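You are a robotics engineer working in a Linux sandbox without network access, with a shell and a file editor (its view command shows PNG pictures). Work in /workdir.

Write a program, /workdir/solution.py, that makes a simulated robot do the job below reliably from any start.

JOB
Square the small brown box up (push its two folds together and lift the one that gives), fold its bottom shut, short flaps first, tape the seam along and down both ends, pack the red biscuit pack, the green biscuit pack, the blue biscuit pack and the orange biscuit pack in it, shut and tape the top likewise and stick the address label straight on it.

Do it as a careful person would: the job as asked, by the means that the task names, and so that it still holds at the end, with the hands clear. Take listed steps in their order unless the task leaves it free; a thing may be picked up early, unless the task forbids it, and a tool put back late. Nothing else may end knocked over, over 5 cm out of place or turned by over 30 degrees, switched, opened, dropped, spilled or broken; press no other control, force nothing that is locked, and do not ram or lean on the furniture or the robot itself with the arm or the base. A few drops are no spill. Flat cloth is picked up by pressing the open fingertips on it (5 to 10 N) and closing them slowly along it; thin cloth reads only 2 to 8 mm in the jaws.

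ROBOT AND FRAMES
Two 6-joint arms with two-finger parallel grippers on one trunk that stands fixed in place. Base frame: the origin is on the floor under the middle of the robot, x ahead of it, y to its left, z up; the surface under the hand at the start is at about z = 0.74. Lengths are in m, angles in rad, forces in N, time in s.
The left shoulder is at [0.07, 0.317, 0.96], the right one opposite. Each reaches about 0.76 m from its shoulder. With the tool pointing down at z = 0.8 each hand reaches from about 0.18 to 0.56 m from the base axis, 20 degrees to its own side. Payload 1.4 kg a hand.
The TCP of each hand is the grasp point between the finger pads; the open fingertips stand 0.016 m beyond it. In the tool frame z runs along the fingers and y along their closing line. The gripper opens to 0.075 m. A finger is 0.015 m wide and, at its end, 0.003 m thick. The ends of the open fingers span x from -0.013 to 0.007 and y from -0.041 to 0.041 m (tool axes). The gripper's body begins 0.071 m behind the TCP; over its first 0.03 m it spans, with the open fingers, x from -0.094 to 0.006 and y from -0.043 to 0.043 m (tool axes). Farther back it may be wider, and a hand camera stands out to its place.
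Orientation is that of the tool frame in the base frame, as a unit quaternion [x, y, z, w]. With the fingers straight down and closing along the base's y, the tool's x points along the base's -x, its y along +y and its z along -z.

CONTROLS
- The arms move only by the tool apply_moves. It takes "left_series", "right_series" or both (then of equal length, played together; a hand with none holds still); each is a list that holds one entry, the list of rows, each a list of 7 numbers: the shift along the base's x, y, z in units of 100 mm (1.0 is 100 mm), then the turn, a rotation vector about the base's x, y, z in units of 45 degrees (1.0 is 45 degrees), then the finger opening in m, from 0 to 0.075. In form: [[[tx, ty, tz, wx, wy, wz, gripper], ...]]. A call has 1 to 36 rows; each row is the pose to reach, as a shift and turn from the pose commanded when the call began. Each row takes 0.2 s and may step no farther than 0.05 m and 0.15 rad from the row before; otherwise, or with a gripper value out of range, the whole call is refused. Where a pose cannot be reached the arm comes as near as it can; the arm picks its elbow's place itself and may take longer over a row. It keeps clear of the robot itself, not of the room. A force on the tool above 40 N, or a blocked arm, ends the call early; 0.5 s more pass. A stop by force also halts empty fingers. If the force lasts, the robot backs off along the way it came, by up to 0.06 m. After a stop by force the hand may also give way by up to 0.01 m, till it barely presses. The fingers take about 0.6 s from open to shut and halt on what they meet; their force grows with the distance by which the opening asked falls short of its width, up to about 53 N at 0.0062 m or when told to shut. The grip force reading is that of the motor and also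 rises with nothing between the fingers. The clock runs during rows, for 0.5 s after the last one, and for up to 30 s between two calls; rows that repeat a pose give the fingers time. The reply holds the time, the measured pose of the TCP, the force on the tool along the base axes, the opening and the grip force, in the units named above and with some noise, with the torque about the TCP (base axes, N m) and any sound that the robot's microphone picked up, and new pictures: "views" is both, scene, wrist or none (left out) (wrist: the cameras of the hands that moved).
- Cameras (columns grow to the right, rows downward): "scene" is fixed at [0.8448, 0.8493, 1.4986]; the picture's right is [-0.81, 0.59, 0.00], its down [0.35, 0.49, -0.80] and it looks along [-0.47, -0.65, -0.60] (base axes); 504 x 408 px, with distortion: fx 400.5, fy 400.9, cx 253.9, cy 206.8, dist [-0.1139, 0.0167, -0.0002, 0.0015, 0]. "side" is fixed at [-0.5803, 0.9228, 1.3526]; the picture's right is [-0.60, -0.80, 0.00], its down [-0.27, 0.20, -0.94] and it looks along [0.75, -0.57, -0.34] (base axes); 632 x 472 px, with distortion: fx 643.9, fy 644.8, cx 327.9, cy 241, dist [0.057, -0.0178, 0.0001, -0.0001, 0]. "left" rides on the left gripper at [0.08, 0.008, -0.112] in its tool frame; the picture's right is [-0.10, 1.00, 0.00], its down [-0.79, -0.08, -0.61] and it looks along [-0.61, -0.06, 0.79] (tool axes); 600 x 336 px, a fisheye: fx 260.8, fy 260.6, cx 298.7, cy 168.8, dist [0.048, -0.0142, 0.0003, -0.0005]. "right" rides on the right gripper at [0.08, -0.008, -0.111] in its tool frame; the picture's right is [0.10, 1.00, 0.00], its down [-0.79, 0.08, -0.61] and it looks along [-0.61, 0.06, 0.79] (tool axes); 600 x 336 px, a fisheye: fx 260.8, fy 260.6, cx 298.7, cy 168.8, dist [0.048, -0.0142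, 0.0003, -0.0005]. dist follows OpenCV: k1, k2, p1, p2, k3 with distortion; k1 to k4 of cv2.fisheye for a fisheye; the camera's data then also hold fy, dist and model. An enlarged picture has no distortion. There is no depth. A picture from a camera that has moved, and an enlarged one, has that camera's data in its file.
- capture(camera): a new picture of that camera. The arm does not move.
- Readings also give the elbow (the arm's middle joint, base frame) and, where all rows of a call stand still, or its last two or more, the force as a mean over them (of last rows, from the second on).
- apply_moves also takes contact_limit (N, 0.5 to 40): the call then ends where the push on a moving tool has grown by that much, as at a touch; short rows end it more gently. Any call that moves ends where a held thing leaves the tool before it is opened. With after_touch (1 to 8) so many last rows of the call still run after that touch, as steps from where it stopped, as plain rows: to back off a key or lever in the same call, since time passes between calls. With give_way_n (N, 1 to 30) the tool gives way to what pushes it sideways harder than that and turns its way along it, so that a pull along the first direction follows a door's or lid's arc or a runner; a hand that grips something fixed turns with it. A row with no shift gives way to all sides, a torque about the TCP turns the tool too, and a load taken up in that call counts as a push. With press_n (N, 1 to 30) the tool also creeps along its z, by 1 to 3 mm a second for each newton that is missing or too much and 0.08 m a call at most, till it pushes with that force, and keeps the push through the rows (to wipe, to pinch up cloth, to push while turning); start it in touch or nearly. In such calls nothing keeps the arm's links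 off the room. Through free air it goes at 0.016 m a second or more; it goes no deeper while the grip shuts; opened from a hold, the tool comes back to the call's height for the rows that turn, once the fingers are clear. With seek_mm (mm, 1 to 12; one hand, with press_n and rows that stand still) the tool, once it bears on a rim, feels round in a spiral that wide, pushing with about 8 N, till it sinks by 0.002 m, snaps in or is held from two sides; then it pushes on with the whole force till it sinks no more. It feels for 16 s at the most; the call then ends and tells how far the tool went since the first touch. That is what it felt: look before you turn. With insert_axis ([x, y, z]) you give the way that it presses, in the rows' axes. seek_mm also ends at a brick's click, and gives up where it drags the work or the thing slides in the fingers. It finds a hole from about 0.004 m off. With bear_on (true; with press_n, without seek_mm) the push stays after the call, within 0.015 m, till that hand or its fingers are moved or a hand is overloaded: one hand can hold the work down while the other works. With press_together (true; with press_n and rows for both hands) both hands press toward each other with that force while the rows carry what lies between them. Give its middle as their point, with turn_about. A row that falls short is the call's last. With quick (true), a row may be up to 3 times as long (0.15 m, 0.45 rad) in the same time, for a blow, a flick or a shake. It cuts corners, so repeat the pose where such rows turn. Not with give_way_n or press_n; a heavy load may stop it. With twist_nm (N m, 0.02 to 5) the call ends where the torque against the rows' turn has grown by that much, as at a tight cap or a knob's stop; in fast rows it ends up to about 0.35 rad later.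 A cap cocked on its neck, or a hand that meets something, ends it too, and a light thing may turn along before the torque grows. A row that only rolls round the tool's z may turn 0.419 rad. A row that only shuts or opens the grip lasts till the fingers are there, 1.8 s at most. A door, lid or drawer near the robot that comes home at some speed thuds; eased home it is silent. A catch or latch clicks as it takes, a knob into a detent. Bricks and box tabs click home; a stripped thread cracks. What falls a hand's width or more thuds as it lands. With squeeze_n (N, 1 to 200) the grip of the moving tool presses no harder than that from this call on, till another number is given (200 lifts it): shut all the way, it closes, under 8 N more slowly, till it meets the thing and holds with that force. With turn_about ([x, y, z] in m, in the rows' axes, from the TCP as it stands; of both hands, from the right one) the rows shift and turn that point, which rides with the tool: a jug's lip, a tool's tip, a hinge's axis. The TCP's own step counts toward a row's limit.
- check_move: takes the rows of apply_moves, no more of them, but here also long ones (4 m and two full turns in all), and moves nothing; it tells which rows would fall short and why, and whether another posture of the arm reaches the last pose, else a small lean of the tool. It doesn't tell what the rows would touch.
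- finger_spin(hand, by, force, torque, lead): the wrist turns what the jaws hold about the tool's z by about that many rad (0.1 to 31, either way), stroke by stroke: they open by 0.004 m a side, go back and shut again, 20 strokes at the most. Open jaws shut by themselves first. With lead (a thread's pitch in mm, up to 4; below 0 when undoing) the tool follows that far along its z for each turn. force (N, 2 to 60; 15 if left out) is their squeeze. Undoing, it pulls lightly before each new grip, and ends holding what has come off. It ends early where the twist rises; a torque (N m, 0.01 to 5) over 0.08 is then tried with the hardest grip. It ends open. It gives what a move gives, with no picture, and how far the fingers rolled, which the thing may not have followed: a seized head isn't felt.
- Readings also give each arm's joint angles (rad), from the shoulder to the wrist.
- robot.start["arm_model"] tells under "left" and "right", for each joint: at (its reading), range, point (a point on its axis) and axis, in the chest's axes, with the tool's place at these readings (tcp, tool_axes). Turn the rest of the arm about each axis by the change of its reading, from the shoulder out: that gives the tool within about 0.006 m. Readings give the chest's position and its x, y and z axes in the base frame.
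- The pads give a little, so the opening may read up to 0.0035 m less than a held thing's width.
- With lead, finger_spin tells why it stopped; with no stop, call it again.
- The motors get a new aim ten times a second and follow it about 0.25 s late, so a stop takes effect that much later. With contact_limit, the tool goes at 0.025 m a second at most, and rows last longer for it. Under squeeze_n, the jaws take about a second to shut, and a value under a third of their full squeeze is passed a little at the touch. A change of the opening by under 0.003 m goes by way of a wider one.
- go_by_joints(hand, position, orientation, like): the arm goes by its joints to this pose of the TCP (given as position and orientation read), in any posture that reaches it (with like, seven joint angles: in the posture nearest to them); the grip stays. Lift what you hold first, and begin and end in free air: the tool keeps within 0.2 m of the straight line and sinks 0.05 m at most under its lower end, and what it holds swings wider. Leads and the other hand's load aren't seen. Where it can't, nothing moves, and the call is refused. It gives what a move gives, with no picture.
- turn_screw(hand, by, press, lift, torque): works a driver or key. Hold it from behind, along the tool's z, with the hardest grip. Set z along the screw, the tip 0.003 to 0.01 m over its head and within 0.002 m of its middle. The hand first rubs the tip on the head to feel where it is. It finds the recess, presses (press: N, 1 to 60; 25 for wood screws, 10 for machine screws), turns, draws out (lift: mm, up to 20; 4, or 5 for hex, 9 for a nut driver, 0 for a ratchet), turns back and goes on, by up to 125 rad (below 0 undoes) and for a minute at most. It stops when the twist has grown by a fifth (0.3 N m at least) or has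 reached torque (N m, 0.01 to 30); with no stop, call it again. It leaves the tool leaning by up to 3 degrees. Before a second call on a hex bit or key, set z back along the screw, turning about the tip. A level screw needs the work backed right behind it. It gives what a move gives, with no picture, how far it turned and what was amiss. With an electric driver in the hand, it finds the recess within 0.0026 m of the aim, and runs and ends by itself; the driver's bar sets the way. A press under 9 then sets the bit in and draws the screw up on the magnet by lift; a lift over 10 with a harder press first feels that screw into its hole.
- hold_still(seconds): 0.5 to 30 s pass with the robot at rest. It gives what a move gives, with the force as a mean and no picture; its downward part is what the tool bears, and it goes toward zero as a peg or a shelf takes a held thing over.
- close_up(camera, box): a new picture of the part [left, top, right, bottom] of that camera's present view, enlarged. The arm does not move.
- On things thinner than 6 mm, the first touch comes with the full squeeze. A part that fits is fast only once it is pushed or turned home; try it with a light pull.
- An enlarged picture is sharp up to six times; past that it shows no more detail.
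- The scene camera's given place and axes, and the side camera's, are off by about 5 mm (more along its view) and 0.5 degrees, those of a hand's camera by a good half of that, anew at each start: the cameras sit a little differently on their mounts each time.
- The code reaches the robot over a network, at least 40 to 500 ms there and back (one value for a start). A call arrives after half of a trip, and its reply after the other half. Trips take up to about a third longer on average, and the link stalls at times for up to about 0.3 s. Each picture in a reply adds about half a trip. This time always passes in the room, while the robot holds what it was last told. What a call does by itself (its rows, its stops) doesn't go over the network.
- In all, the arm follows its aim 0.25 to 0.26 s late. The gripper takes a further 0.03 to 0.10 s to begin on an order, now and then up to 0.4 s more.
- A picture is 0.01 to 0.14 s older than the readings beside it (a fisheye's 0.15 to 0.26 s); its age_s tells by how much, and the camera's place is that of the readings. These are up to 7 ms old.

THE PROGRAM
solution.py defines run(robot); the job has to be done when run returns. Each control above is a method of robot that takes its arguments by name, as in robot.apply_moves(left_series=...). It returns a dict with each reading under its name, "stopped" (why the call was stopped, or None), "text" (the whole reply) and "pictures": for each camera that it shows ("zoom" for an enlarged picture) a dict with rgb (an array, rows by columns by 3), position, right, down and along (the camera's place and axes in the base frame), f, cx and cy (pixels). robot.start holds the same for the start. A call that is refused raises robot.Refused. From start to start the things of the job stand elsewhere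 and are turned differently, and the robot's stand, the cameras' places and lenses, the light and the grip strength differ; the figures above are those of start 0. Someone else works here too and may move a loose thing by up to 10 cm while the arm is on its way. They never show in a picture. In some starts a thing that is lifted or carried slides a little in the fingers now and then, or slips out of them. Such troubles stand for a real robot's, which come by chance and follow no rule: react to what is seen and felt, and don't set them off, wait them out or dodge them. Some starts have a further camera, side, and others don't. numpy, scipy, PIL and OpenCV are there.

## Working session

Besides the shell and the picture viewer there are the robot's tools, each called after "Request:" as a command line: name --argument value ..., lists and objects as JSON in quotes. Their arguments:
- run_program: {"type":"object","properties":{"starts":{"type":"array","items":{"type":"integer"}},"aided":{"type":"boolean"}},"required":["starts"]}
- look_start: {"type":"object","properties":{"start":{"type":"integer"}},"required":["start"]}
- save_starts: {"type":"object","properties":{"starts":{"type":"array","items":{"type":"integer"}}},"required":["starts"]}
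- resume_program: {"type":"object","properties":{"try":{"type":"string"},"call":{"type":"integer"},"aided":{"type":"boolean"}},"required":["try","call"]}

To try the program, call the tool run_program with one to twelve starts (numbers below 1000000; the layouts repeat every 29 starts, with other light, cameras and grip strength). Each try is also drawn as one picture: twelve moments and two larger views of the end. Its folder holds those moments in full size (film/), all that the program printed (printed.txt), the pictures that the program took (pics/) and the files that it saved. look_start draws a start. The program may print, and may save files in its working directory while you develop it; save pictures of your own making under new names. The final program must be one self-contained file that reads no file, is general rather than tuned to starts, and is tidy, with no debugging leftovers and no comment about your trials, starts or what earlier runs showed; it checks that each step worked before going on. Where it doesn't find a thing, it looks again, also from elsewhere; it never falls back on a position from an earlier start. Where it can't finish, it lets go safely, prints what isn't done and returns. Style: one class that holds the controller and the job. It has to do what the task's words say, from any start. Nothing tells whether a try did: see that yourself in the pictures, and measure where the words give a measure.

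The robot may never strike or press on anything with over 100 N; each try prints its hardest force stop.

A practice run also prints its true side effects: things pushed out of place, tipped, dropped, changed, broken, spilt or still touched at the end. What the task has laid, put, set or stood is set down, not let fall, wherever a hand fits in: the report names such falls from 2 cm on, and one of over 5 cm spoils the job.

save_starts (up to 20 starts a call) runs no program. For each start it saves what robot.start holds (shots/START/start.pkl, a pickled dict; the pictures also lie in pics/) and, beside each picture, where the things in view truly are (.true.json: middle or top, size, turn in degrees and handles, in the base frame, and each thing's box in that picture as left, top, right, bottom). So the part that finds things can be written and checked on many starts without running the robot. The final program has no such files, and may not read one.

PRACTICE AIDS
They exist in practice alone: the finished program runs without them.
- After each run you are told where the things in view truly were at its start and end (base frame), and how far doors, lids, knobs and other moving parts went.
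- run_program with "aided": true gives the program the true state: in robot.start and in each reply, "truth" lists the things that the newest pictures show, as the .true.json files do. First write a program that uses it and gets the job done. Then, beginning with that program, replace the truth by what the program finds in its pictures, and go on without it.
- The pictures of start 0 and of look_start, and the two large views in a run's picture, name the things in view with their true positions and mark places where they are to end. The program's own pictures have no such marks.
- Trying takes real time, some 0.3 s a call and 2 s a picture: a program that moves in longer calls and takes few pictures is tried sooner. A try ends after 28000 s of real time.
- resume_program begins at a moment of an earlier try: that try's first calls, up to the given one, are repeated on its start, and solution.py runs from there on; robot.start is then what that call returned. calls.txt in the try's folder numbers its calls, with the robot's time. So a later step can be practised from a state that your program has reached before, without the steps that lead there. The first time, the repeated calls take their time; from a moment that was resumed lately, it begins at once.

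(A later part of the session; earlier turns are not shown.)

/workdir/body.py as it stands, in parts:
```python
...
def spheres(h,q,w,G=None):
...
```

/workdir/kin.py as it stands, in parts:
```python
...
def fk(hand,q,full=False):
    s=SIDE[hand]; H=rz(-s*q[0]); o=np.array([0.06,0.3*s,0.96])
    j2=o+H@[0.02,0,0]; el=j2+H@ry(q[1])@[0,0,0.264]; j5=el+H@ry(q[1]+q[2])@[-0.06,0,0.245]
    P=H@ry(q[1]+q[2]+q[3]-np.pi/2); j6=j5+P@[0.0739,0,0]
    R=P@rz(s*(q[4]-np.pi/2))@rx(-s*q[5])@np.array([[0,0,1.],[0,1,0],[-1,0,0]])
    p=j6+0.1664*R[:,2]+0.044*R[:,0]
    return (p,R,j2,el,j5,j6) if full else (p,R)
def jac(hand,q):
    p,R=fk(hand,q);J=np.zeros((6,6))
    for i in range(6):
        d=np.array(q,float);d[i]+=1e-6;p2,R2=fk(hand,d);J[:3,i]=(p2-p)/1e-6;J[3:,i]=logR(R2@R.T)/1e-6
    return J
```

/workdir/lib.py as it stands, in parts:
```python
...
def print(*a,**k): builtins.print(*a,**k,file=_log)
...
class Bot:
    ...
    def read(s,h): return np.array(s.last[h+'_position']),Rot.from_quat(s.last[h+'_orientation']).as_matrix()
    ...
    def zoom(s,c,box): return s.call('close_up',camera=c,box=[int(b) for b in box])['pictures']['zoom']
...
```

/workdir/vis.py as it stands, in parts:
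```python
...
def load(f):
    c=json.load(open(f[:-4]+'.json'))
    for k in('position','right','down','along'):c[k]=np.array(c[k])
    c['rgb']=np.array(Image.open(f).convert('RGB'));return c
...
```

View /workdir/pics/a.png

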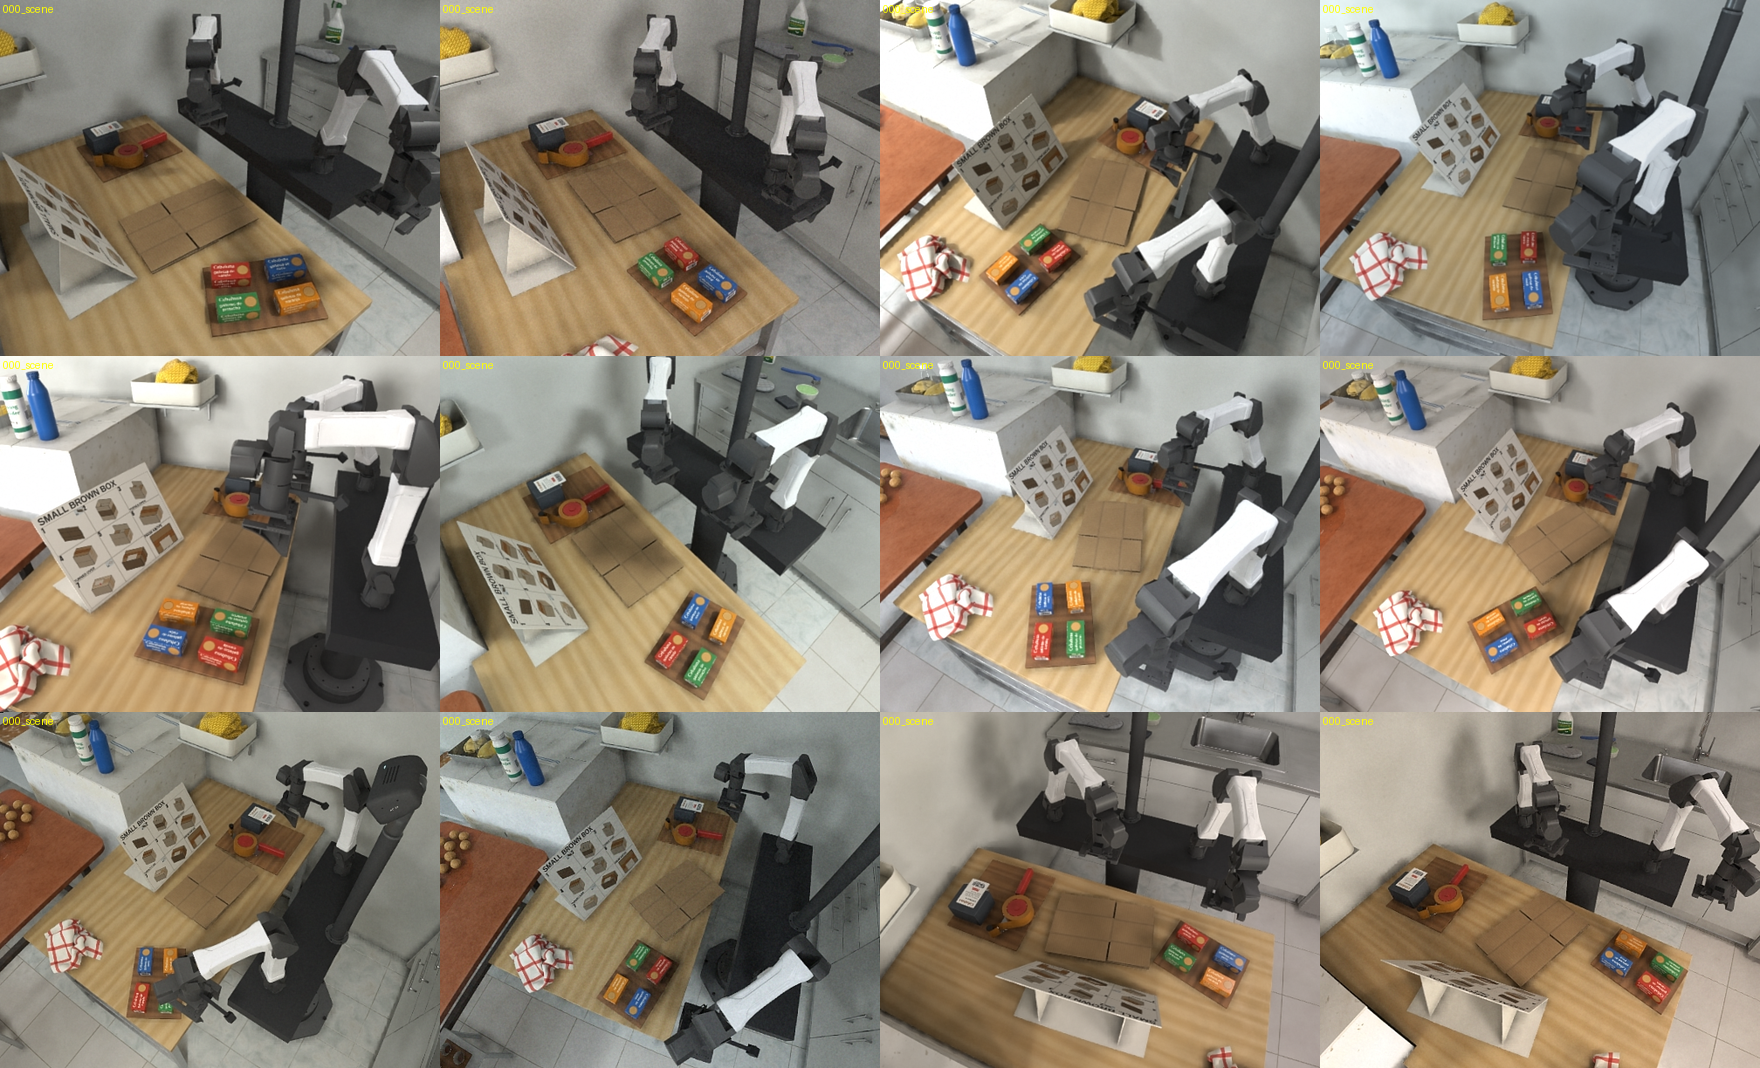

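```bash
cd /workdir; python3 - <<'E'
import json,glob,pickle,numpy as np
for n in (8,):
    T={}
    for f in glob.glob(f'/workdir/shots/{n}/pics/*.true.json'):
        T.update({t['name']:t for t in json.load(open(f))['things']})
    for k,t in T.items():print(k,{a:b for a,b in t.items() if a not in('name','box')})
f=open('runs/048_start3/states.pkl','rb');T={}
try:
    while True:d=pickle.load(f);T.update(d['T'])
except EOFError:pass
for k,t in T.items():
    if 'brown' in k:print(k[12:],[t.get(a) for a in('centre','size','pivot','now')])
for n in range(12):
    T={}
    for f in glob.glob(f'/workdir/shots/{n}/pics/*.true.json'):
        T.update({t['name']:t for t in json.load(open(f))['things']})
    print(n,T['small brown box']['yaw'],[ (k[:5],T[k]['size'],T[k].get('foot_top_z')) for k in T if k in('pack board','tape board','red biscuit pack')])
from PIL import Image
print(Image.open(sorted(glob.glob('runs/055_start3/pics/*zoom.png'))[-1]).size,Image.open(sorted(glob.glob('runs/052_start3/pics/*zoom.png'))[0]).size)
print(open(sorted(glob.glob('runs/055_start3/pics/*zoom.json'))[-1]).read())
E
```

```text
small brown box {'centre': [0.526, 0.084, 0.742], 'size': [0.22, 0.096, 0.004], 'yaw': -96.0, 'tilt': 0, 'foot_top_z': [0.74, 0.743]}
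red biscuit pack {'centre': [0.442, 0.579, 0.767], 'size': [0.098, 0.05, 0.038], 'yaw': -62.0, 'tilt': 0, 'foot_top_z': [0.748, 0.786]}
small brown box inside {'top': [0.484, 0.088, 0.818], 'size': [0.208, 0.138], 'yaw': -96.0}
green biscuit pack {'centre': [0.361, 0.528, 0.767], 'size': [0.098, 0.05, 0.038], 'yaw': -59.0, 'tilt': 0, 'foot_top_z': [0.748, 0.786]}
blue biscuit pack {'centre': [0.519, 0.458, 0.767], 'size': [0.098, 0.05, 0.038], 'yaw': -56.0, 'tilt': 0, 'foot_top_z': [0.748, 0.786]}
orange biscuit pack {'centre': [0.439, 0.406, 0.767], 'size': [0.098, 0.05, 0.038], 'yaw': -53.0, 'tilt': 0, 'foot_top_z': [0.748, 0.786]}
address label {'centre': [0.523, -0.432, 0.823], 'size': [0.076, 0.114, 0.0], 'yaw': -89.0, 'tilt': 0, 'foot_top_z': [0.822, 0.824]}
tape board {'centre': [0.477, -0.353, 0.744], 'size': [0.3, 0.34, 0.008], 'yaw': -89.0, 'tilt': 0, 'foot_top_z': [0.74, 0.748]}
red tape gun {'centre': [0.475, -0.271, 0.777], 'size': [0.307, 0.125, 0.058], 'yaw': 6.0, 'tilt': 0, 'foot_top_z': [0.748, 0.806], 'handles': [[0.384, -0.297, 0.777]]}
label feeder {'centre': [0.549, -0.432, 0.785], 'size': [0.12, 0.118, 0.075], 'yaw': -89.0, 'tilt': 0, 'foot_top_z': [0.748, 0.823]}
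pack board {'centre': [0.44, 0.493, 0.744], 'size': [0.2, 0.28, 0.008], 'yaw': -147.0, 'tilt': 0, 'foot_top_z': [0.74, 0.748]}
small brown box right bottom flap {'centre': [0.424, -0.092, 0.744], 'handles': [[0.397, -0.064, 0.744]], 'moves': 'turns', 'axis': [0.11, 0.99, -0.03], 'pivot': [0.462, -0.096, 0.744], 'now': -0.0, 'shut_open': [90.0, 0.0]}
small brown box back bottom flap {'centre': [0.424, -0.056, 0.751], 'handles': [[0.39, -0.088, 0.751]], 'moves': 'turns', 'axis': [-0.11, -0.99, 0.0], 'pivot': [0.462, -0.06, 0.751], 'now': 0.0, 'shut_open': [90.0, 0.0]}
small brown box right wall {'centre': [0.506, -0.101, 0.744], 'moves': 'turns', 'axis': [-0.99, 0.11, 0.0], 'pivot': [0.514, -0.026, 0.743], 'now': 2.0, 'shut_open': [90.0, 0.0]}
small brown box back wall {'centre': [0.51, -0.065, 0.751], 'moves': 'turns', 'axis': [-0.99, 0.11, 0.0], 'pivot': [0.498, -0.175, 0.749], 'now': 178.0, 'shut_open': [90.0, 0.0]}
box [[0.481, 0.037, 0.79], [0.22, 0.096, 0.004], None, None]
box left top flap [[0.403, 0.149, 0.872], None, [0.403, 0.15, 0.834], 1.5]
box right top flap [[0.405, -0.074, 0.872], None, [0.405, -0.074, 0.834], -0.1]
box left wall [[0.403, 0.15, 0.79], None, [0.328, 0.149, 0.79], 91.3]
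box back top flap [[0.328, 0.039, 0.876], None, [0.327, 0.039, 0.838], 0.9]
box front top flap [[0.482, 0.037, 0.876], None, [0.481, 0.037, 0.838], -0.8]
box right wall [[0.405, -0.074, 0.79], None, [0.48, -0.073, 0.79], 91.3]
box left bottom flap [[0.403, 0.112, 0.745], None, [0.403, 0.15, 0.746], 89.7]
box back wall [[0.327, 0.039, 0.79], None, [0.33, -0.071, 0.79], 88.7]
box right bottom flap [[0.406, -0.035, 0.745], None, [0.405, -0.074, 0.746], 89.7]
box front bottom flap [[0.443, 0.037, 0.742], None, [0.481, 0.037, 0.742], 90.0]
box back bottom flap [[0.366, 0.04, 0.742], None, [0.327, 0.039, 0.742], 90.0]Traceback (most recent call last):
  File "<stdin>", line 17, in <module>
KeyError: 'small brown box'
```

```bash
cd /workdir; mkdir -p src old; cat > src/10_base.py <<'E'
"""Square up the small brown box, tape its bottom, pack it, tape its top and label it.

Lengths are in m and forces in N. Angles are in degrees, joint angles in rad.
A hand's way is a list of (position, axes, opening, force); a None or a missing entry keeps its value.
"""
from types import SimpleNamespace

import cv2
import numpy as np
from scipy.ndimage import gaussian_filter1d
from scipy.spatial.transform import Rotation

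EX, EY, UP = np.eye(3)
FLAT = np.array([1.0, 1.0, 0.0])
ZERO = np.zeros(3)
DEG = np.pi / 180


def rot(vector):
    return cv2.Rodrigues(np.asarray(vector, float) * DEG)[0]


def rx(angle):
    return rot(angle * EX)


def ry(angle):
    return rot(angle * EY)


def rz(angle):
    return rot(angle * UP)


def turn_of(axes):
    return Rotation.from_matrix(axes).as_rotvec() / DEG


def sin(angle):
    return np.sin(angle * DEG)


def cos(angle):
    return np.cos(angle * DEG)


def norm(vector):
    return np.linalg.norm(vector, axis=-1)


def unit(vector):
    return vector / (norm(vector)[..., None] + 1e-12)


def heading(vector):
    return np.arctan2(vector[1], vector[0]) / DEG


def wrap(angle, period=360):
    return (angle + period / 2) % period - period / 2


def aim(yaw=0.0, tilt=0.0):
    """Tool axes with the fingers down, tilted towards the heading yaw."""
    return rz(yaw) @ ry(180 - tilt)


def by_tip(axes, tip, y=0.0, z=0.016):
    """The tool pose that puts its point (0, y, z) at tip."""
    return tip - y * axes[:, 1] - z * axes[:, 2], axes


class Packer:
    """The controller and the job. A step that cannot be done raises RuntimeError."""

    # The arms: joint ranges, stiffness (N m / rad) and the lag that friction causes.
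    LOW = np.array([-2.583, -1.536, 0.33, -1.536, 0.035, -2.059])
    HIGH = np.array([3.019, 2.059, 3.054, 1.536, 3.107, 2.059])
    STIFFNESS = np.array([80.0, 80.0, 80.0, 10.0, 10.0, 10.0])
    LAG = np.array([0.35, 1.12, 1.15, 1.35, 1.0, 1.05]) * DEG

    TABLE = 0.74
    CARD = 0.0035

    def __init__(self, robot):
        self.robot = robot
        self.reply = robot.start
        self.random = np.random.default_rng(0)
        self.lenses = dict(robot.start["pictures"])
        self.fixed = [name for name in ("scene", "side") if name in self.lenses]
        self.left, self.right = self.arms = [
            SimpleNamespace(name=name, side=side, load=None, lever=ZERO, trend=np.zeros(6))
            for name, side in (("left", 1), ("right", -1))]
        self.known, self.spread = {}, {}
        for arm in self.arms:
            self.assume(arm.name + " joints", [0, 0, 0, 2.7, 0, 0], [1.5, 1.5, 1.5, 2.0, 2.5, 3.5])
            self.assume(arm.name, np.zeros(6), [0.002] * 3 + [0.25] * 3)
            self.adopt(arm)
            arm.aim = (*self.pose(arm), 0.075, ZERO)
        for name in self.fixed:
            self.assume(name, np.zeros(6), [0.004] * 3 + [0.4] * 3)

    def assume(self, name, mean, spread):
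        self.known[name] = np.array(mean, float)
        self.spread[name] = np.array(spread, float)

    # ------------------------------------------------------------------ arm model

    def forward(self, arm, q):
        """TCP, tool axes, and the places of shoulder, elbow and both wrist joints."""
        q = q / DEG
        swing = rz(-arm.side * q[0])
        shoulder = np.array([0.06, 0.3 * arm.side, 0.96]) + 0.02 * swing[:, 0]
        elbow = shoulder + swing @ ry(q[1]) @ [0, 0, 0.264]
        wrist = elbow + swing @ ry(q[1] + q[2]) @ [-0.06, 0, 0.245]
        pitch = swing @ ry(q[1] + q[2] + q[3] - 90)
        knuckle = wrist + 0.0739 * pitch[:, 0]
        axes = pitch @ rz(arm.side * (q[4] - 90)) @ rx(-arm.side * q[5]) @ ry(90)
        return knuckle + axes @ [0.044, 0, 0.1664], axes, (shoulder, elbow, wrist, knuckle)

    def inverse(self, arm, p, axes):
        """Joint angles for a tool pose, and how far (rad) they stay inside their ranges."""
        w = p - axes @ [0.044, 0, 0.1664] - [0.06, 0.3 * arm.side, 0.96]
        local = rz(-heading(w)) @ axes
        yaw = np.arcsin(np.clip(local[1, 2], -1, 1))
        pitch = np.arctan2(-local[2, 2], local[0, 2])
        rest = (ry(pitch / DEG) @ rz(yaw / DEG)).T @ local
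        out, high = norm(w[:2]) - 0.02 - 0.0739 * np.cos(pitch), w[2] + 0.0739 * np.sin(pitch)
        upper, lower, span = 0.264, 0.25224, np.hypot(out, high)
        bend = np.arccos(np.clip((span ** 2 - upper ** 2 - lower ** 2) / (2 * upper * lower), -1, 1))
        lift = np.arctan2(out, high) - np.arctan2(lower * np.sin(bend), upper + lower * np.cos(bend))
        bend += 0.24017
        q = np.array([-arm.side * heading(w) * DEG, lift, bend, pitch + np.pi / 2 - lift - bend,
                      np.pi / 2 + arm.side * yaw, -arm.side * np.arctan2(rest[1, 0], -rest[2, 0])])
        return q, min((q - self.LOW).min(), (self.HIGH - q).min())

    def torques(self, arm, q, force, lever):
        """Joint torques that push with force at the point lever (tool axes)."""
        p, axes, (shoulder, elbow, wrist, knuckle) = self.forward(arm, q)
        across = rz(-arm.side * q[0] / DEG)[:, 1]
        spin = np.array([-arm.side * UP, across, across, across,
                         arm.side * np.cross(unit(knuckle - wrist), across), -arm.side * axes[:, 2]])
        pivots = np.array([[0.06, 0.3 * arm.side, 0.96], shoulder, elbow, wrist, knuckle, knuckle])
        return (spin * np.cross(p + axes @ lever - pivots, force)).sum(1)

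    def joints(self, arm):
        return np.delete(self.reply[arm.name + "_joint angles"], 2)

    def offsets(self, arm, known=None):
        return (known or self.known)[arm.name + " joints"] * DEG

    def pose(self, arm):
        """Where the tool is, by the readings and the joint offsets that the cameras found."""
        return self.forward(arm, self.joints(arm) + self.offsets(arm))[:2]

    def reading(self, arm):
        return (np.array(self.reply[arm.name + "_position"]),
                Rotation.from_quat(self.reply[arm.name + "_orientation"]).as_matrix())

    def width(self, arm):
        return self.reply[arm.name + "_width"]

    def body(self, arm, q, width):
        """The arm and its hand as balls (x, y, z, radius)."""
        p, axes, (shoulder, elbow, wrist, knuckle) = self.forward(arm, q)
        hand = [np.linspace((-0.044, 0, -0.115, 0.032), (-0.044, 0, -0.166, 0.034), 4),
                np.linspace((0, 0, -0.118, 0.007), (0.07, 0, -0.118, 0.007), 7)]
        hand += [np.linspace((-0.008, y, -0.084, 0.014), (-0.081, y, -0.084, 0.014), 6)
                 for y in (-0.03, -0.01, 0.01, 0.03)]
        hand += [np.linspace((0.003, s * (width / 2 + 0.002), 0.013, 0.003),
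                             (x, s * (width / 2 + 0.011), -0.055, 0.011), 12)
                 for s in (-1, 1) for x in (-0.003, -0.02, -0.037, -0.055, -0.085)]
        hand = np.vstack(hand + [(0.087, 0, -0.118, 0.018)])
        hand[:, :3] = p + hand[:, :3] @ axes.T
        across = rz(-arm.side * q[0] / DEG)[:, 1]
        crook = elbow + 0.05 * np.cross(unit(wrist - elbow), across)
        motor = knuckle + 0.06 * np.cross(unit(knuckle - wrist), across)
        links = [np.linspace((*a, 0.043), (*b, 0.038), n) for a, b, n in
                 ((shoulder, elbow, 12), (crook, wrist, 12), (wrist, knuckle, 3), (knuckle, motor, 3))]
        return np.vstack([hand] + links)

    # ------------------------------------------------------------------ moving

    def call(self, control, **arguments):
        reply = getattr(self.robot, control)(**arguments)
        if "left_position" in reply:
            self.reply = reply
        return reply

    def adopt(self, arm):
        """After a stop the robot's command is the measured pose."""
        arm.sent = self.reading(arm)
        arm.course = self.joints(arm)
        arm.trend = np.zeros(6)

    def sync(self, arm, p, axes):
        """Go by joints, after which the robot's command is known."""
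        q = self.inverse(arm, p, axes)[0] - self.offsets(arm)
        sent = self.forward(arm, q)[:2]
        self.call("go_by_joints", hand=arm.name, position=sent[0].tolist(),
                  orientation=Rotation.from_matrix(sent[1]).as_quat().tolist())
        arm.sent, arm.course, arm.trend = sent, q, np.zeros(6)
        arm.aim = (p, axes, arm.aim[2], ZERO)

    @staticmethod
    def blend(a, b, share):
        return (a[0] + share * (b[0] - a[0]), rot(share * turn_of(b[1] @ a[1].T)) @ a[1],
                *(u + share * (v - u) for u, v in zip(a[2:], b[2:])))

    def refine(self, legs, step, turn):
        """Cut the legs (one list of the hands' waypoints for each moment) into short rows."""
        rows = []
        for before, after in zip(legs, legs[1:]):
            need = max(max(norm(b[0] - a[0]) / step, norm(turn_of(b[1] @ a[1].T)) / turn,
                           *(norm(v - u) / 3 for u, v in zip(a[3:], b[3:]))) for a, b in zip(before, after))
            count = max(1, int(np.ceil(need - 1e-6)))
            rows += [[self.blend(a, b, (i + 1) / count) for a, b in zip(before, after)] for i in range(count)]
        return rows

    def command(self, arm, p, axes, grip, force):
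        """The pose to command so that the soft joints reach p and axes and push with force."""
        q = self.inverse(arm, p, axes)[0]
        torque = self.torques(arm, q, force, arm.lever)
        if arm.load:
            torque += self.torques(arm, q, arm.load[0] * UP, arm.load[1])
        q = q - self.offsets(arm)
        arm.trend = np.clip(arm.trend + (q - arm.course) / (0.15 * DEG), -1, 1)
        arm.course = q
        q = np.clip(q + self.LAG * arm.trend + torque / self.STIFFNESS, self.LOW + 0.01, self.HIGH - 0.01)
        return (*self.forward(arm, q)[:2], grip)

    def move(self, left=None, right=None, step=0.025, turn=4.6, hold=0, **options):
        """Play the hands' ways together. False if the robot stopped or fell short."""
        arms, ways = zip(*[(arm, way if isinstance(way, list) else [way])
                           for arm, way in zip(self.arms, (left, right)) if way is not None])
        legs = [[arm.aim for arm in arms]]
        for i in range(max(map(len, ways))):
            legs.append([tuple(old if new is None else new
                               for old, new in zip(last, (*way[min(i, len(way) - 1)], None, None, None)))
                         for last, way in zip(legs[-1], ways)])
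        path = self.refine(legs, step, turn)
        rows = [[self.command(arm, *point) for arm, point in zip(arms, row)] for row in path + path[-1:] * hold]
        rows = self.refine([[(*arm.sent, arm.aim[2]) for arm in arms]] + rows, 0.048, 8.3)
        for arm, point in zip(arms, legs[-1]):
            arm.aim = point
        while rows:
            series = np.array([[[*(p - arm.sent[0]) * 10, *turn_of(axes @ arm.sent[1].T) / 45, np.clip(grip, 0, 0.075)]
                                for arm, (p, axes, grip) in zip(arms, row)] for row in rows[:36]])
            count = int(np.argmax(np.append(norm(series[..., 3:6]).max(1) > 3.6, True)))
            reply = self.call("apply_moves", **options,
                              **{arm.name + "_series": [series[:count, i].tolist()] for i, arm in enumerate(arms)})
            for arm, point in zip(arms, rows[count - 1]):
                arm.sent = point[:2]
            rows = rows[count:]
            if reply["stopped"] or "out of reach" in reply["text"]:
                for arm in self.arms if reply["stopped"] else arms:
                    self.adopt(arm)
                    arm.aim = (*self.pose(arm), arm.aim[2], ZERO)
                return False
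        return True

    def go(self, arm, *way, **options):
        """Move one hand along its waypoints."""
        return self.move(**{arm.name: list(way)}, **options)

    def both(self, ways, **options):
        """Move both hands; ways(arm) gives each one's waypoints."""
        return self.move(*map(ways, self.arms), **options)

    def swing(self, arm, p, axes, grip=None, **options):
        """Move one hand in a straight line in joint space."""
        a, b = self.inverse(arm, *arm.aim[:2])[0], self.inverse(arm, p, axes)[0]
        way = [(*self.forward(arm, q)[:2], grip, ZERO) for q in np.linspace(a, b, 7)[1:]]
        return self.go(arm, *way, **{"turn": 7.5, "step": 0.04, **options})

    def easy(self, arm, p, axes):
        """The pose, leaned outward as far as the wrist's range needs."""
        across = rz(-arm.side * self.inverse(arm, p, axes)[0][0] / DEG)[:, 1]
        for lean in np.arange(0, 45, 1.5):
            leaned = rot(-lean * across) @ axes
            if self.inverse(arm, p, leaned)[1] > 0.05:
                return p, leaned
        return p, axes

E
cat > build.sh <<'E'
#!/bin/bash
cd /workdir; cat src/*.py > packer.py; python3 -m pyflakes packer.py 2>/dev/null; python3 -c "import packer"
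E
chmod +x build.sh; ./build.sh; python3 - <<'E'
import sys;sys.path.insert(0,'/workdir')
import packer as P,kin,pickle,numpy as np
from types import SimpleNamespace as N
s=P.Packer(N(start=pickle.load(open('shots/3/start.pkl','rb'))))
for a in s.arms:
    q=np.array([.3,.5,1.5,.4,1.2,.7]);p,R,j=s.forward(a,q);p2,R2=kin.fk(a.name,q);print(abs(p-p2).max(),abs(R-R2).max(),s.inverse(a,p,R))
    F=np.array([1,2,3.]);l=np.array([.1,.2,.05]);print(s.torques(a,q,F,l)-kin.jac(a.name,q).T@np.r_[F,np.cross(R@l,F)])
import lib;print(abs(P.aim(30,20)-lib.aim(30,20)).max())
import body;b=body.spheres('right',q,.05)['arm'];c=s.body(a,q,.05);print(b[7],c[-18],b[-1],c[-1])
E
rm -f log.txt
```

```text
2.220446049250313e-16 3.3306690738754696e-16 (array([0.3       , 0.49999986, 1.49999918, 0.40000096, 1.2       ,
       0.7       ]), np.float64(1.1359990365920027))
[-1.28873023e-09  9.04094311e-08 -2.79897269e-07 -2.54094566e-07
 -2.38224820e-07 -5.75633642e-08]
2.220446049250313e-16 3.3306690738754696e-16 (array([0.3       , 0.49999986, 1.49999918, 0.40000096, 1.2       ,
       0.7       ]), np.float64(1.1359990365920027))
[ 4.70023921e-07  3.84195117e-07 -6.08853317e-08 -1.81507643e-07
 -1.48658429e-08 -2.57934274e-08]
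2.220446049250313e-16
[ 0.209  -0.2539  1.2408  0.04  ] [ 0.209  -0.2539  1.2408  0.043 ] [ 0.5267 -0.1556  1.1303  0.032 ] [ 0.5267 -0.1556  1.1303  0.038 ]
```

```bash
cd /workdir; df -h . | tail -1; du -sh runs; cat > src/20_vision.py <<'E'
    # ------------------------------------------------------------------ cameras

    def picture(self, name, point=None, radius=0.15):
        """A picture of that camera, or an enlarged one of what lies within radius of point."""
        if point is None:
            shot = self.call("capture", camera=name)["pictures"][name]
        else:
            lens = self.lenses[name]
            middle = self.project(lens, self.frame_of(lens), point)
            half = lens["f"] * radius / norm(point - lens["position"]) * np.array([1.2, 1.0])
            size = np.array(lens["rgb"].shape[1::-1])
            low = np.clip(middle - half, 0, size - 40)
            box = np.r_[low, np.clip(middle + half, low + 40, size)]
            shot = self.call("close_up", camera=name, box=box.astype(int).tolist())["pictures"]["zoom"]
        shot = dict(shot, name=name, joints={arm.name: self.joints(arm) for arm in self.arms},
                    widths={arm.name: self.width(arm) for arm in self.arms})
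        for arm in self.arms:
            if arm.name == name:
                p, axes = self.forward(arm, self.joints(arm))[:2]
                place, frame = self.frame_of(shot)
                shot["mount"] = axes.T @ (place - p), axes.T @ frame
        return shot

    @staticmethod
    def frame_of(shot):
        return np.array(shot["position"]), np.column_stack([shot["right"], shot["down"], shot["along"]])

    def camera(self, shot, known=None):
        """Where the camera truly stood, by what is known of its errors."""
        known, name = known or self.known, shot["name"]
        error = known[name]
        if name in self.fixed:
            place, frame = self.frame_of(shot)
            return place + error[:3], rot(error[3:]) @ frame
        p, axes = self.tool(shot, known)
        return p + axes @ (shot["mount"][0] + error[:3]), axes @ rot(error[3:]) @ shot["mount"][1]

    def tool(self, shot, known=None):
        """The pose of the tool that took a hand's picture."""
        known, arm = known or self.known, getattr(self, shot["name"])
        p, axes = self.forward(arm, shot["joints"][arm.name] + self.offsets(arm, known))[:2]
        play = known.get(arm.name + " play", np.zeros(6))
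        return p + play[:3], rot(play[3:]) @ axes

    @staticmethod
    def project(shot, camera, points):
        x, y, z = np.moveaxis((points - camera[0]) @ camera[1], -1, 0)
        k = shot.get("dist")
        if shot.get("model") == "fisheye":
            r = np.hypot(x, y) + 1e-12
            t = np.minimum(np.arctan2(r, z), 1.7)
            scale = t * (1 + k[0] * t ** 2 + k[1] * t ** 4 + k[2] * t ** 6 + k[3] * t ** 8) / r
            x, y = x * scale, y * scale
        else:
            x, y = x / np.maximum(z, 0.01), y / np.maximum(z, 0.01)
            if shot.get("model") == "radial":
                r2 = np.minimum(x * x + y * y, 1.5)
                scale = 1 + k[0] * r2 + k[1] * r2 ** 2 + k[4] * r2 ** 3
                x, y = (x * scale + 2 * k[2] * x * y + k[3] * (r2 + 2 * x * x),
                        y * scale + 2 * k[3] * x * y + k[2] * (r2 + 2 * y * y))
        return np.stack([shot["f"] * x + shot["cx"], shot.get("fy", shot["f"]) * y + shot["cy"]], -1)

E
./build.sh; cat > dev.py <<'E'
"""development wrapper: log, truth, saved pictures"""
import sys,os,pickle,builtins,json,time
sys.path.insert(0,'/workdir')
import numpy as np,cv2
from packer import *
np.set_printoptions(precision=3,suppress=True,linewidth=200)
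def log(*a):
    with open('log.txt','a') as f:builtins.print(*a,file=f)
def pack_shot(sh):
    d={k:v for k,v in sh.items() if k not in('rgb','work')};d['png']=cv2.imencode('.png',sh['rgb'])[1];return d
def unpack_shot(d):
    d=dict(d);d['rgb']=cv2.imdecode(d.pop('png'),1);return d
def records(f):
    with open(f,'rb') as f:
        while True:
            try:yield pickle.load(f)
            except EOFError:return
class Dev(Packer):
    n=0
    def __init__(s,robot):
        s.T={t['name']:t for t in robot.start.get('truth') or []};super().__init__(robot)
    def call(s,control,**k):
        r=super().call(control,**k);s.n+=1
        if r.get('truth'):s.T.update({t['name']:dict(t,n=s.n) for t in r['truth']})
        extra=[l for l in r['text'].split('\n') if l and not l.startswith(('time','left_','right_','chest','left joints','right joints','stops so far'))]
        if extra and control not in('capture','close_up'):log(f'  [{s.n}] TEXT',extra)
        return r
    def picture(s,*a,**k):
        sh=super().picture(*a,**k);sh['n']=s.n
        with open('shots.pkl','ab') as f:pickle.dump((pack_shot(sh),s.T),f)
        return sh
E
cat > solution.py <<'E'
import sys
sys.path.insert(0,'/workdir')
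from dev import *
def run(robot):
    s=Dev(robot);rng=np.random.default_rng(int(robot.start['pictures']['scene']['f']*100))
    park={'left':(np.array([.09,.58,.99]),aim(86,12)),'right':(np.array([.27,-.47,.99]),aim(-30,12))}
    for a in s.arms:s.sync(a,*park[a.name])
    s.picture('scene')
    for c in s.fixed:
        for P,r in(([.45,.05,.75],.27),([.47,.47,.77],.22),([.47,-.35,.79],.22)):s.picture(c,np.array(P),r)
    for a in s.arms:
        sh=s.picture(a.name);Q=[]
        def safe(q):
            B=s.body(a,q,.075);return (B[:,2]-B[:,3]).min()>.845 and (B[:,0]+B[:,3]).max()<.64 and (np.maximum(B[:-30,0]-.15,B[:-30,2]-.89)-B[:-30,3]).min()>0 and (a.side*B[:,1]).min()>-.2
        while len(Q)<20:
            p=rng.uniform([.22,-.08,.87],[.52,.45,1.1])*[1,a.side,1];R=aim(rng.uniform(-180,180),rng.uniform(0,60))@rz(rng.uniform(-180,180))
            q,m=s.inverse(a,p,R)
            if m<.12 or not safe(q):continue
            cam=(p+R@sh['mount'][0],R@sh['mount'][1]);T=np.array([.46,.06,.75]) if len(Q)%4 else np.array([.47,.4*a.side,.79]);u=s.project(sh,cam,T)
            if 160<u[0]<440 and 50<u[1]<160 and norm(cam[0]-T)<.45:Q.append(q)
        while Q:
            q0=s.inverse(a,*a.aim[:2])[0];Q.sort(key=lambda q:abs(q-q0).max())
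            i=next((i for i,q in enumerate(Q) if all(safe(x) for x in np.linspace(q0,q,8))),None)
            if i is None:break
            s.swing(a,*s.forward(a,Q.pop(i))[:2],hold=2);s.picture(a.name);p,R=s.pose(a);log(a.name,(p-a.aim[0])*1000,turn_of(R@a.aim[1].T))
        s.sync(a,*park[a.name])
E
python3 mock.py 3; wc -l /tmp/mock/log.txt
```

```text
/dev/vda        252G  2.1G   80G   3% /
656M	runs
mock ok, time 106
40 /tmp/mock/log.txt
```

Request:
run_program --starts '[0,3,7,9,10]' --aided true

```text
start 0: the program ran to its end; ended at 151 s after 93 calls; force stops 0; side effects: none; picture: runs/056_start0/film.png
truly, at the start (base frame, m): red biscuit pack middle [0.498, 0.402, 0.767], turned 148.0 degrees; small brown box inside top [0.544, 0.182, 0.818], turned 178.0 degrees; green biscuit pack middle [0.542, 0.487, 0.767], turned 151.0 degrees; blue biscuit pack middle [0.37, 0.467, 0.767], turned 154.0 degrees; orange biscuit pack middle [0.413, 0.553, 0.767], turned 157.0 degrees; address label middle [0.495, -0.437, 0.823], turned -89.0 degrees; small brown box right top flap middle [0.356, 0.063, 0.744], turned to -0.0 degrees (shut 90.0, open 0.0); small brown box back top flap middle [0.391, 0.058, 0.751], turned to 0.0 degrees (shut 90.0, open 0.0); small brown box right wall middle [0.358, 0.145, 0.744], turned to 2.0 degrees (shut 90.0, open 0.0); small brown box back wall middle [0.393, 0.144, 0.751], turned to 178.0 degrees (shut 90.0, open 0.0); small brown box right bottom flap middle [0.36, 0.228, 0.744], turned to -0.0 degrees (shut 90.0, open 0.0); small brown box back bottom flap middle [0.395, 0.231, 0.751], turned to 0.0 degrees (shut 90.0, open 0.0); small brown box front top flap middle [0.54, 0.054,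 0.742], turned to 0.0 degrees (shut 90.0, open 0.0); pack board middle [0.456, 0.477, 0.744], turned 63.0 degrees; small brown box left top flap middle [0.576, 0.057, 0.748], turned to 0.0 degrees (shut 90.0, open 0.0); small brown box left wall middle [0.578, 0.139, 0.748], turned to 2.0 degrees (shut 90.0, open 0.0)
truly, at the end (base frame, m): red biscuit pack middle [0.498, 0.402, 0.767], turned 148.0 degrees; small brown box inside top [0.544, 0.182, 0.818], turned 178.0 degrees; green biscuit pack middle [0.542, 0.487, 0.767], turned 151.0 degrees; blue biscuit pack middle [0.37, 0.467, 0.767], turned 154.0 degrees; orange biscuit pack middle [0.413, 0.553, 0.767], turned 157.0 degrees; address label middle [0.495, -0.437, 0.823], turned -89.0 degrees; tape board middle [0.448, -0.359, 0.744], turned -89.0 degrees; label feeder middle [0.521, -0.437, 0.785], turned -89.0 degrees; red tape gun middle [0.444, -0.277, 0.777], turned 6.0 degrees
truly, parts that move: small brown box right top flap turns from 90 (shut) to 0 (open) degrees: -0 at the start, -0 to -0 on the way, -0 at the end; small brown box back top flap turns from 90 (shut) to 0 (open) degrees: 0 at the start, 0 to 0 on the way, 0 at the end; small brown box right wall turns from 90 (shut) to 0 (open) degrees: 2 at the start, 2 to 2 on the way, 2 at the end; small brown box back wall turns from 90 (shut) to 0 (open) degrees: 178 at the start, 178 to 178 on the way, 178 at the end; small brown box right bottom flap turns from 90 (shut) to 0 (open) degrees: -0 at the start, -0 to -0 on the way, -0 at the end; small brown box back bottom flap turns from 90 (shut) to 0 (open) degrees: 0 at the start, 0 to 0 on the way, 0 at the end; small brown box front top flap turns from 90 (shut) to 0 (open) degrees: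 0 at the start, 0 to 0 on the way, 0 at the end; small brown box left top flap turns from 90 (shut) to 0 (open) degrees: 0 at the start, 0 to 0 on the way, 0 at the end

start 3: the program ran to its end; ended at 138 s after 94 calls; force stops 0; side effects: none; picture: runs/056_start3/film.png
truly, at the start (base frame, m): small brown box middle [0.419, 0.136, 0.742], turned -91.0 degrees; red biscuit pack middle [0.389, 0.399, 0.767], turned 106.0 degrees; small brown box inside top [0.376, 0.136, 0.818], turned -91.0 degrees; green biscuit pack middle [0.478, 0.433, 0.767], turned 109.0 degrees; blue biscuit pack middle [0.338, 0.533, 0.767], turned 112.0 degrees; orange biscuit pack middle [0.427, 0.567, 0.767], turned 115.0 degrees; address label middle [0.5, -0.435, 0.823], turned -90.0 degrees; small brown box back bottom flap middle [0.331, -0.014, 0.751], turned to 0.0 degrees (shut 90.0, open 0.0); small brown box front bottom flap middle [0.332, 0.136, 0.742], turned to 0.1 degrees (shut 90.0, open 0.0); small brown box left bottom flap middle [0.336, 0.171, 0.748], turned to 0.0 degrees (shut 90.0, open 0.0); small brown box back wall middle [0.417, -0.014, 0.751], turned to 178.0 degrees (shut 90.0, open 0.0); small brown box left wall middle [0.419, 0.171, 0.748], turned to 2.0 degrees (shut 90.0, open 0.0); small brown box back top flap middle [0.504, -0.015, 0.751], turned to 0.0 degrees (shut 90.0, open 0.0); small brown box front top flap middle [0.505, 0.135, 0.742], turned to 0.1 degrees (shut 90.0, open 0.0); small brown box left top flap middle [0.501, 0.17, 0.748], turned to 0.0 degrees (shut 90.0, open 0.0); pack board middle [0.408, 0.483, 0.744], turned 21.0 degrees
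truly, at the end (base frame, m): small brown box middle [0.419, 0.136, 0.742], turned -91.0 degrees; red biscuit pack middle [0.389, 0.399, 0.767], turned 106.0 degrees; small brown box inside top [0.376, 0.136, 0.818], turned -91.0 degrees; green biscuit pack middle [0.478, 0.433, 0.767], turned 109.0 degrees; blue biscuit pack middle [0.338, 0.533, 0.767], turned 112.0 degrees; orange biscuit pack middle [0.427, 0.567, 0.767], turned 115.0 degrees; address label middle [0.5, -0.435, 0.823], turned -90.0 degrees; tape board middle [0.455, -0.355, 0.744], turned -90.0 degrees; label feeder middle [0.526, -0.435, 0.785], turned -90.0 degrees; red tape gun middle [0.454, -0.273, 0.777], turned 5.0 degrees; pack board middle [0.408, 0.483, 0.744], turned 21.0 degrees
truly, parts that move: small brown box back bottom flap turns from 90 (shut) to 0 (open) degrees: 0 at the start, 0 to 0 on the way, 0 at the end; small brown box front bottom flap turns from 90 (shut) to 0 (open) degrees: 0.1 at the start, 0.1 to 0.1 on the way, 0.1 at the end; small brown box left bottom flap turns from 90 (shut) to 0 (open) degrees: 0 at the start, 0 to 0 on the way, 0 at the end; small brown box back wall turns from 90 (shut) to 0 (open) degrees: 178 at the start, 178 to 178 on the way, 178 at the end; small brown box left wall turns from 90 (shut) to 0 (open) degrees: 2 at the start, 2 to 2 on the way, 2 at the end; small brown box back top flap turns from 90 (shut) to 0 (open) degrees: 0 at the start, 0 to 0 on the way, 0 at the end; small brown box front top flap turns from 90 (shut) to 0 (open) degrees: 0.1 at the start, 0.1 to 0.1 on the way, 0.1 at the end; small brown box left top flap turns from 90 (shut) to 0 (open) degrees: 0 at the start, 0 to 0 on the way, 0 at the end

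start 7: the program ran to its end; ended at 143 s after 92 calls; force stops 0; side effects: none; picture: runs/056_start7/film.png
truly, at the start (base frame, m): small brown box middle [0.491, 0.137, 0.742], turned -119.0 degrees; red biscuit pack middle [0.379, 0.447, 0.767], turned 50.0 degrees; small brown box inside top [0.454, 0.157, 0.818], turned -119.0 degrees; green biscuit pack middle [0.457, 0.39, 0.767], turned 53.0 degrees; blue biscuit pack middle [0.464, 0.563, 0.767], turned 56.0 degrees; orange biscuit pack middle [0.541, 0.507, 0.767], turned 59.0 degrees; address label middle [0.496, -0.378, 0.823], turned -88.0 degrees; small brown box right bottom flap middle [0.329, 0.016, 0.744], turned to -0.0 degrees (shut 90.0, open 0.0); small brown box back bottom flap middle [0.342, 0.048, 0.751], turned to 0.0 degrees (shut 90.0, open 0.0); small brown box back wall middle [0.418, 0.006, 0.751], turned to 178.0 degrees (shut 90.0, open 0.0); small brown box back top flap middle [0.493, -0.036, 0.751], turned to 0.0 degrees (shut 90.0, open 0.0); small brown box front bottom flap middle [0.416, 0.179, 0.742], turned to 0.0 degrees (shut 90.0, open 0.0); red tape gun middle [0.445, -0.217, 0.777], turned 7.0 degrees; small brown box left bottom flap middle [0.436, 0.208, 0.748], turned to 0.0 degrees (shut 90.0, open 0.0); small brown box left wall middle [0.508, 0.167, 0.748], turned to 2.0 degrees (shut 90.0, open 0.0); small brown box front top flap middle [0.566, 0.094, 0.742], turned to 0.0 degrees (shut 90.0, open 0.0)
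truly, at the end (base frame, m): small brown box middle [0.491, 0.137, 0.742], turned -119.0 degrees; red biscuit pack middle [0.379, 0.447, 0.767], turned 50.0 degrees; small brown box inside top [0.454, 0.157, 0.818], turned -119.0 degrees; green biscuit pack middle [0.457, 0.39, 0.767], turned 53.0 degrees; blue biscuit pack middle [0.464, 0.563, 0.767], turned 56.0 degrees; orange biscuit pack middle [0.541, 0.507, 0.767], turned 59.0 degrees; address label middle [0.496, -0.378, 0.823], turned -88.0 degrees; label feeder middle [0.522, -0.377, 0.785], turned -88.0 degrees; tape board middle [0.449, -0.299, 0.744], turned -88.0 degrees; red tape gun middle [0.445, -0.217, 0.777], turned 7.0 degrees
truly, parts that move: small brown box right bottom flap turns from 90 (shut) to 0 (open) degrees: -0 at the start, -0 to -0 on the way, -0 at the end; small brown box back bottom flap turns from 90 (shut) to 0 (open) degrees: 0 at the start, 0 to 0 on the way, 0 at the end; small brown box back wall turns from 90 (shut) to 0 (open) degrees: 178 at the start, 178 to 178 on the way, 178 at the end; small brown box back top flap turns from 90 (shut) to 0 (open) degrees: 0 at the start, 0 to 0 on the way, 0 at the end; small brown box front bottom flap turns from 90 (shut) to 0 (open) degrees: 0 at the start, 0 to 0 on the way, 0 at the end; small brown box left bottom flap turns from 90 (shut) to 0 (open) degrees: 0 at the start, 0 to 0 on the way, 0 at the end; small brown box left wall turns from 90 (shut) to 0 (open) degrees: 2 at the start, 2 to 2 on the way, 2 at the end; small brown box front top flap turns from 90 (shut) to 0 (open) degrees: 0 at the start, 0 to 0 on the way, 0 at the end

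start 9: the program ran to its end; ended at 142 s after 94 calls; force stops 0; side effects: none; picture: runs/056_start9/film.png
truly, at the start (base frame, m): small brown box middle [0.49, 0.058, 0.742], turned -118.0 degrees; red biscuit pack middle [0.414, 0.339, 0.767], turned 74.0 degrees; small brown box inside top [0.453, 0.078, 0.818], turned -118.0 degrees; green biscuit pack middle [0.508, 0.32, 0.767], turned 77.0 degrees; blue biscuit pack middle [0.442, 0.48, 0.767], turned 80.0 degrees; orange biscuit pack middle [0.536, 0.461, 0.767], turned 83.0 degrees; address label middle [0.551, -0.531, 0.823], turned -88.0 degrees; red tape gun middle [0.498, -0.371, 0.777], turned 7.0 degrees; tape board middle [0.503, -0.453, 0.744], turned -88.0 degrees; label feeder middle [0.577, -0.53, 0.785], turned -88.0 degrees; small brown box right top flap middle [0.475, -0.144, 0.744], turned to -0.0 degrees (shut 90.0, open 0.0); pack board middle [0.475, 0.4, 0.744], turned -11.0 degrees; small brown box right wall middle [0.402, -0.105, 0.744], turned to 2.0 degrees (shut 90.0, open 0.0); small brown box right bottom flap middle [0.33, -0.066, 0.744], turned to -0.0 degrees (shut 90.0, open 0.0); small brown box back top flap middle [0.495, -0.115, 0.751], turned to 0.0 degrees (shut 90.0, open 0.0); small brown box back wall middle [0.419, -0.074, 0.751], turned to 178.0 degrees (shut 90.0, open 0.0)
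truly, at the end (base frame, m): small brown box middle [0.49, 0.058, 0.742], turned -118.0 degrees; red biscuit pack middle [0.414, 0.339, 0.767], turned 74.0 degrees; small brown box inside top [0.453, 0.078, 0.818], turned -118.0 degrees; green biscuit pack middle [0.508, 0.32, 0.767], turned 77.0 degrees; blue biscuit pack middle [0.442, 0.48, 0.767], turned 80.0 degrees; orange biscuit pack middle [0.536, 0.461, 0.767], turned 83.0 degrees; address label middle [0.551, -0.531, 0.823], turned -88.0 degrees; tape board middle [0.503, -0.453, 0.744], turned -88.0 degrees; red tape gun middle [0.498, -0.371, 0.777], turned 7.0 degrees; label feeder middle [0.577, -0.53, 0.785], turned -88.0 degrees; small brown box right top flap middle [0.475, -0.144, 0.744], turned to -0.0 degrees (shut 90.0, open 0.0)
truly, parts that move: small brown box right top flap turns from 90 (shut) to 0 (open) degrees: -0 at the start, -0 to -0 on the way, -0 at the end; small brown box right wall turns from 90 (shut) to 0 (open) degrees: 2 at the start, 2 to 2 on the way, 2 at the end; small brown box right bottom flap turns from 90 (shut) to 0 (open) degrees: -0 at the start, -0 to -0 on the way, -0 at the end; small brown box back top flap turns from 90 (shut) to 0 (open) degrees: 0 at the start, 0 to 0 on the way, 0 at the end; small brown box back wall turns from 90 (shut) to 0 (open) degrees: 178 at the start, 178 to 178 on the way, 178 at the end; small brown box back bottom flap turns from 90 (shut) to 0 (open) degrees: 0 at the start, 0 to 0 on the way, 0 at the end; small brown box left bottom flap turns from 90 (shut) to 0 (open) degrees: 0 at the start, 0 to 0 on the way, 0 at the end; small brown box front bottom flap turns from 90 (shut) to 0 (open) degrees: 0 at the start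, 0 to 0 on the way, 0 at the end

start 10: the program ran to its end; ended at 125 s after 91 calls; force stops 0; side effects: none; picture: runs/056_start10/film.png
truly, at the start (base frame, m): small brown box middle [0.427, 0.123, 0.742], turned -80.0 degrees; red biscuit pack middle [0.376, 0.363, 0.767], turned 69.0 degrees; small brown box inside top [0.385, 0.115, 0.818], turned -80.0 degrees; green biscuit pack middle [0.468, 0.336, 0.767], turned 72.0 degrees; blue biscuit pack middle [0.417, 0.501, 0.767], turned 75.0 degrees; orange biscuit pack middle [0.509, 0.474, 0.767], turned 78.0 degrees; address label middle [0.503, -0.435, 0.823], turned -90.0 degrees; small brown box back bottom flap middle [0.368, -0.04, 0.751], turned to 0.0 degrees (shut 90.0, open 0.0); pack board middle [0.443, 0.418, 0.744], turned -16.0 degrees; small brown box front bottom flap middle [0.342, 0.107, 0.742], turned to 0.0 degrees (shut 90.0, open 0.0); small brown box left bottom flap middle [0.339, 0.143, 0.748], turned to 0.0 degrees (shut 90.0, open 0.0); small brown box back wall middle [0.453, -0.025, 0.751], turned to 178.0 degrees (shut 90.0, open 0.0); small brown box left wall middle [0.42, 0.157, 0.748], turned to 2.0 degrees (shut 90.0, open 0.0); small brown box back top flap middle [0.538, -0.009, 0.751], turned to 0.0 degrees (shut 90.0, open 0.0); small brown box front top flap middle [0.512, 0.138, 0.742], turned to 0.0 degrees (shut 90.0, open 0.0); small brown box left top flap middle [0.502, 0.172, 0.748], turned to 0.0 degrees (shut 90.0, open 0.0)
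truly, at the end (base frame, m): small brown box middle [0.427, 0.123, 0.742], turned -80.0 degrees; red biscuit pack middle [0.376, 0.363, 0.767], turned 69.0 degrees; small brown box inside top [0.385, 0.115, 0.818], turned -80.0 degrees; green biscuit pack middle [0.468, 0.336, 0.767], turned 72.0 degrees; blue biscuit pack middle [0.417, 0.501, 0.767], turned 75.0 degrees; orange biscuit pack middle [0.509, 0.474, 0.767], turned 78.0 degrees; address label middle [0.503, -0.435, 0.823], turned -90.0 degrees; tape board middle [0.457, -0.355, 0.744], turned -90.0 degrees; label feeder middle [0.529, -0.435, 0.785], turned -90.0 degrees; red tape gun middle [0.456, -0.273, 0.777], turned 5.0 degrees
truly, parts that move: small brown box back bottom flap turns from 90 (shut) to 0 (open) degrees: 0 at the start, 0 to 0 on the way, 0 at the end; small brown box front bottom flap turns from 90 (shut) to 0 (open) degrees: 0 at the start, 0 to 0 on the way, 0 at the end; small brown box left bottom flap turns from 90 (shut) to 0 (open) degrees: 0 at the start, 0 to 0 on the way, 0 at the end; small brown box back wall turns from 90 (shut) to 0 (open) degrees: 178 at the start, 178 to 178 on the way, 178 at the end; small brown box left wall turns from 90 (shut) to 0 (open) degrees: 2 at the start, 2 to 2 on the way, 2 at the end; small brown box back top flap turns from 90 (shut) to 0 (open) degrees: 0 at the start, 0 to 0 on the way, 0 at the end; small brown box front top flap turns from 90 (shut) to 0 (open) degrees: 0 at the start, 0 to 0 on the way, 0 at the end; small brown box left top flap turns from 90 (shut) to 0 (open) degrees: 0 at the start, 0 to 0 on the way, 0 at the end
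```

```bash
cd /workdir; ls runs | tail -5
```

```text
056_start0
056_start10
056_start3
056_start7
056_start9
```

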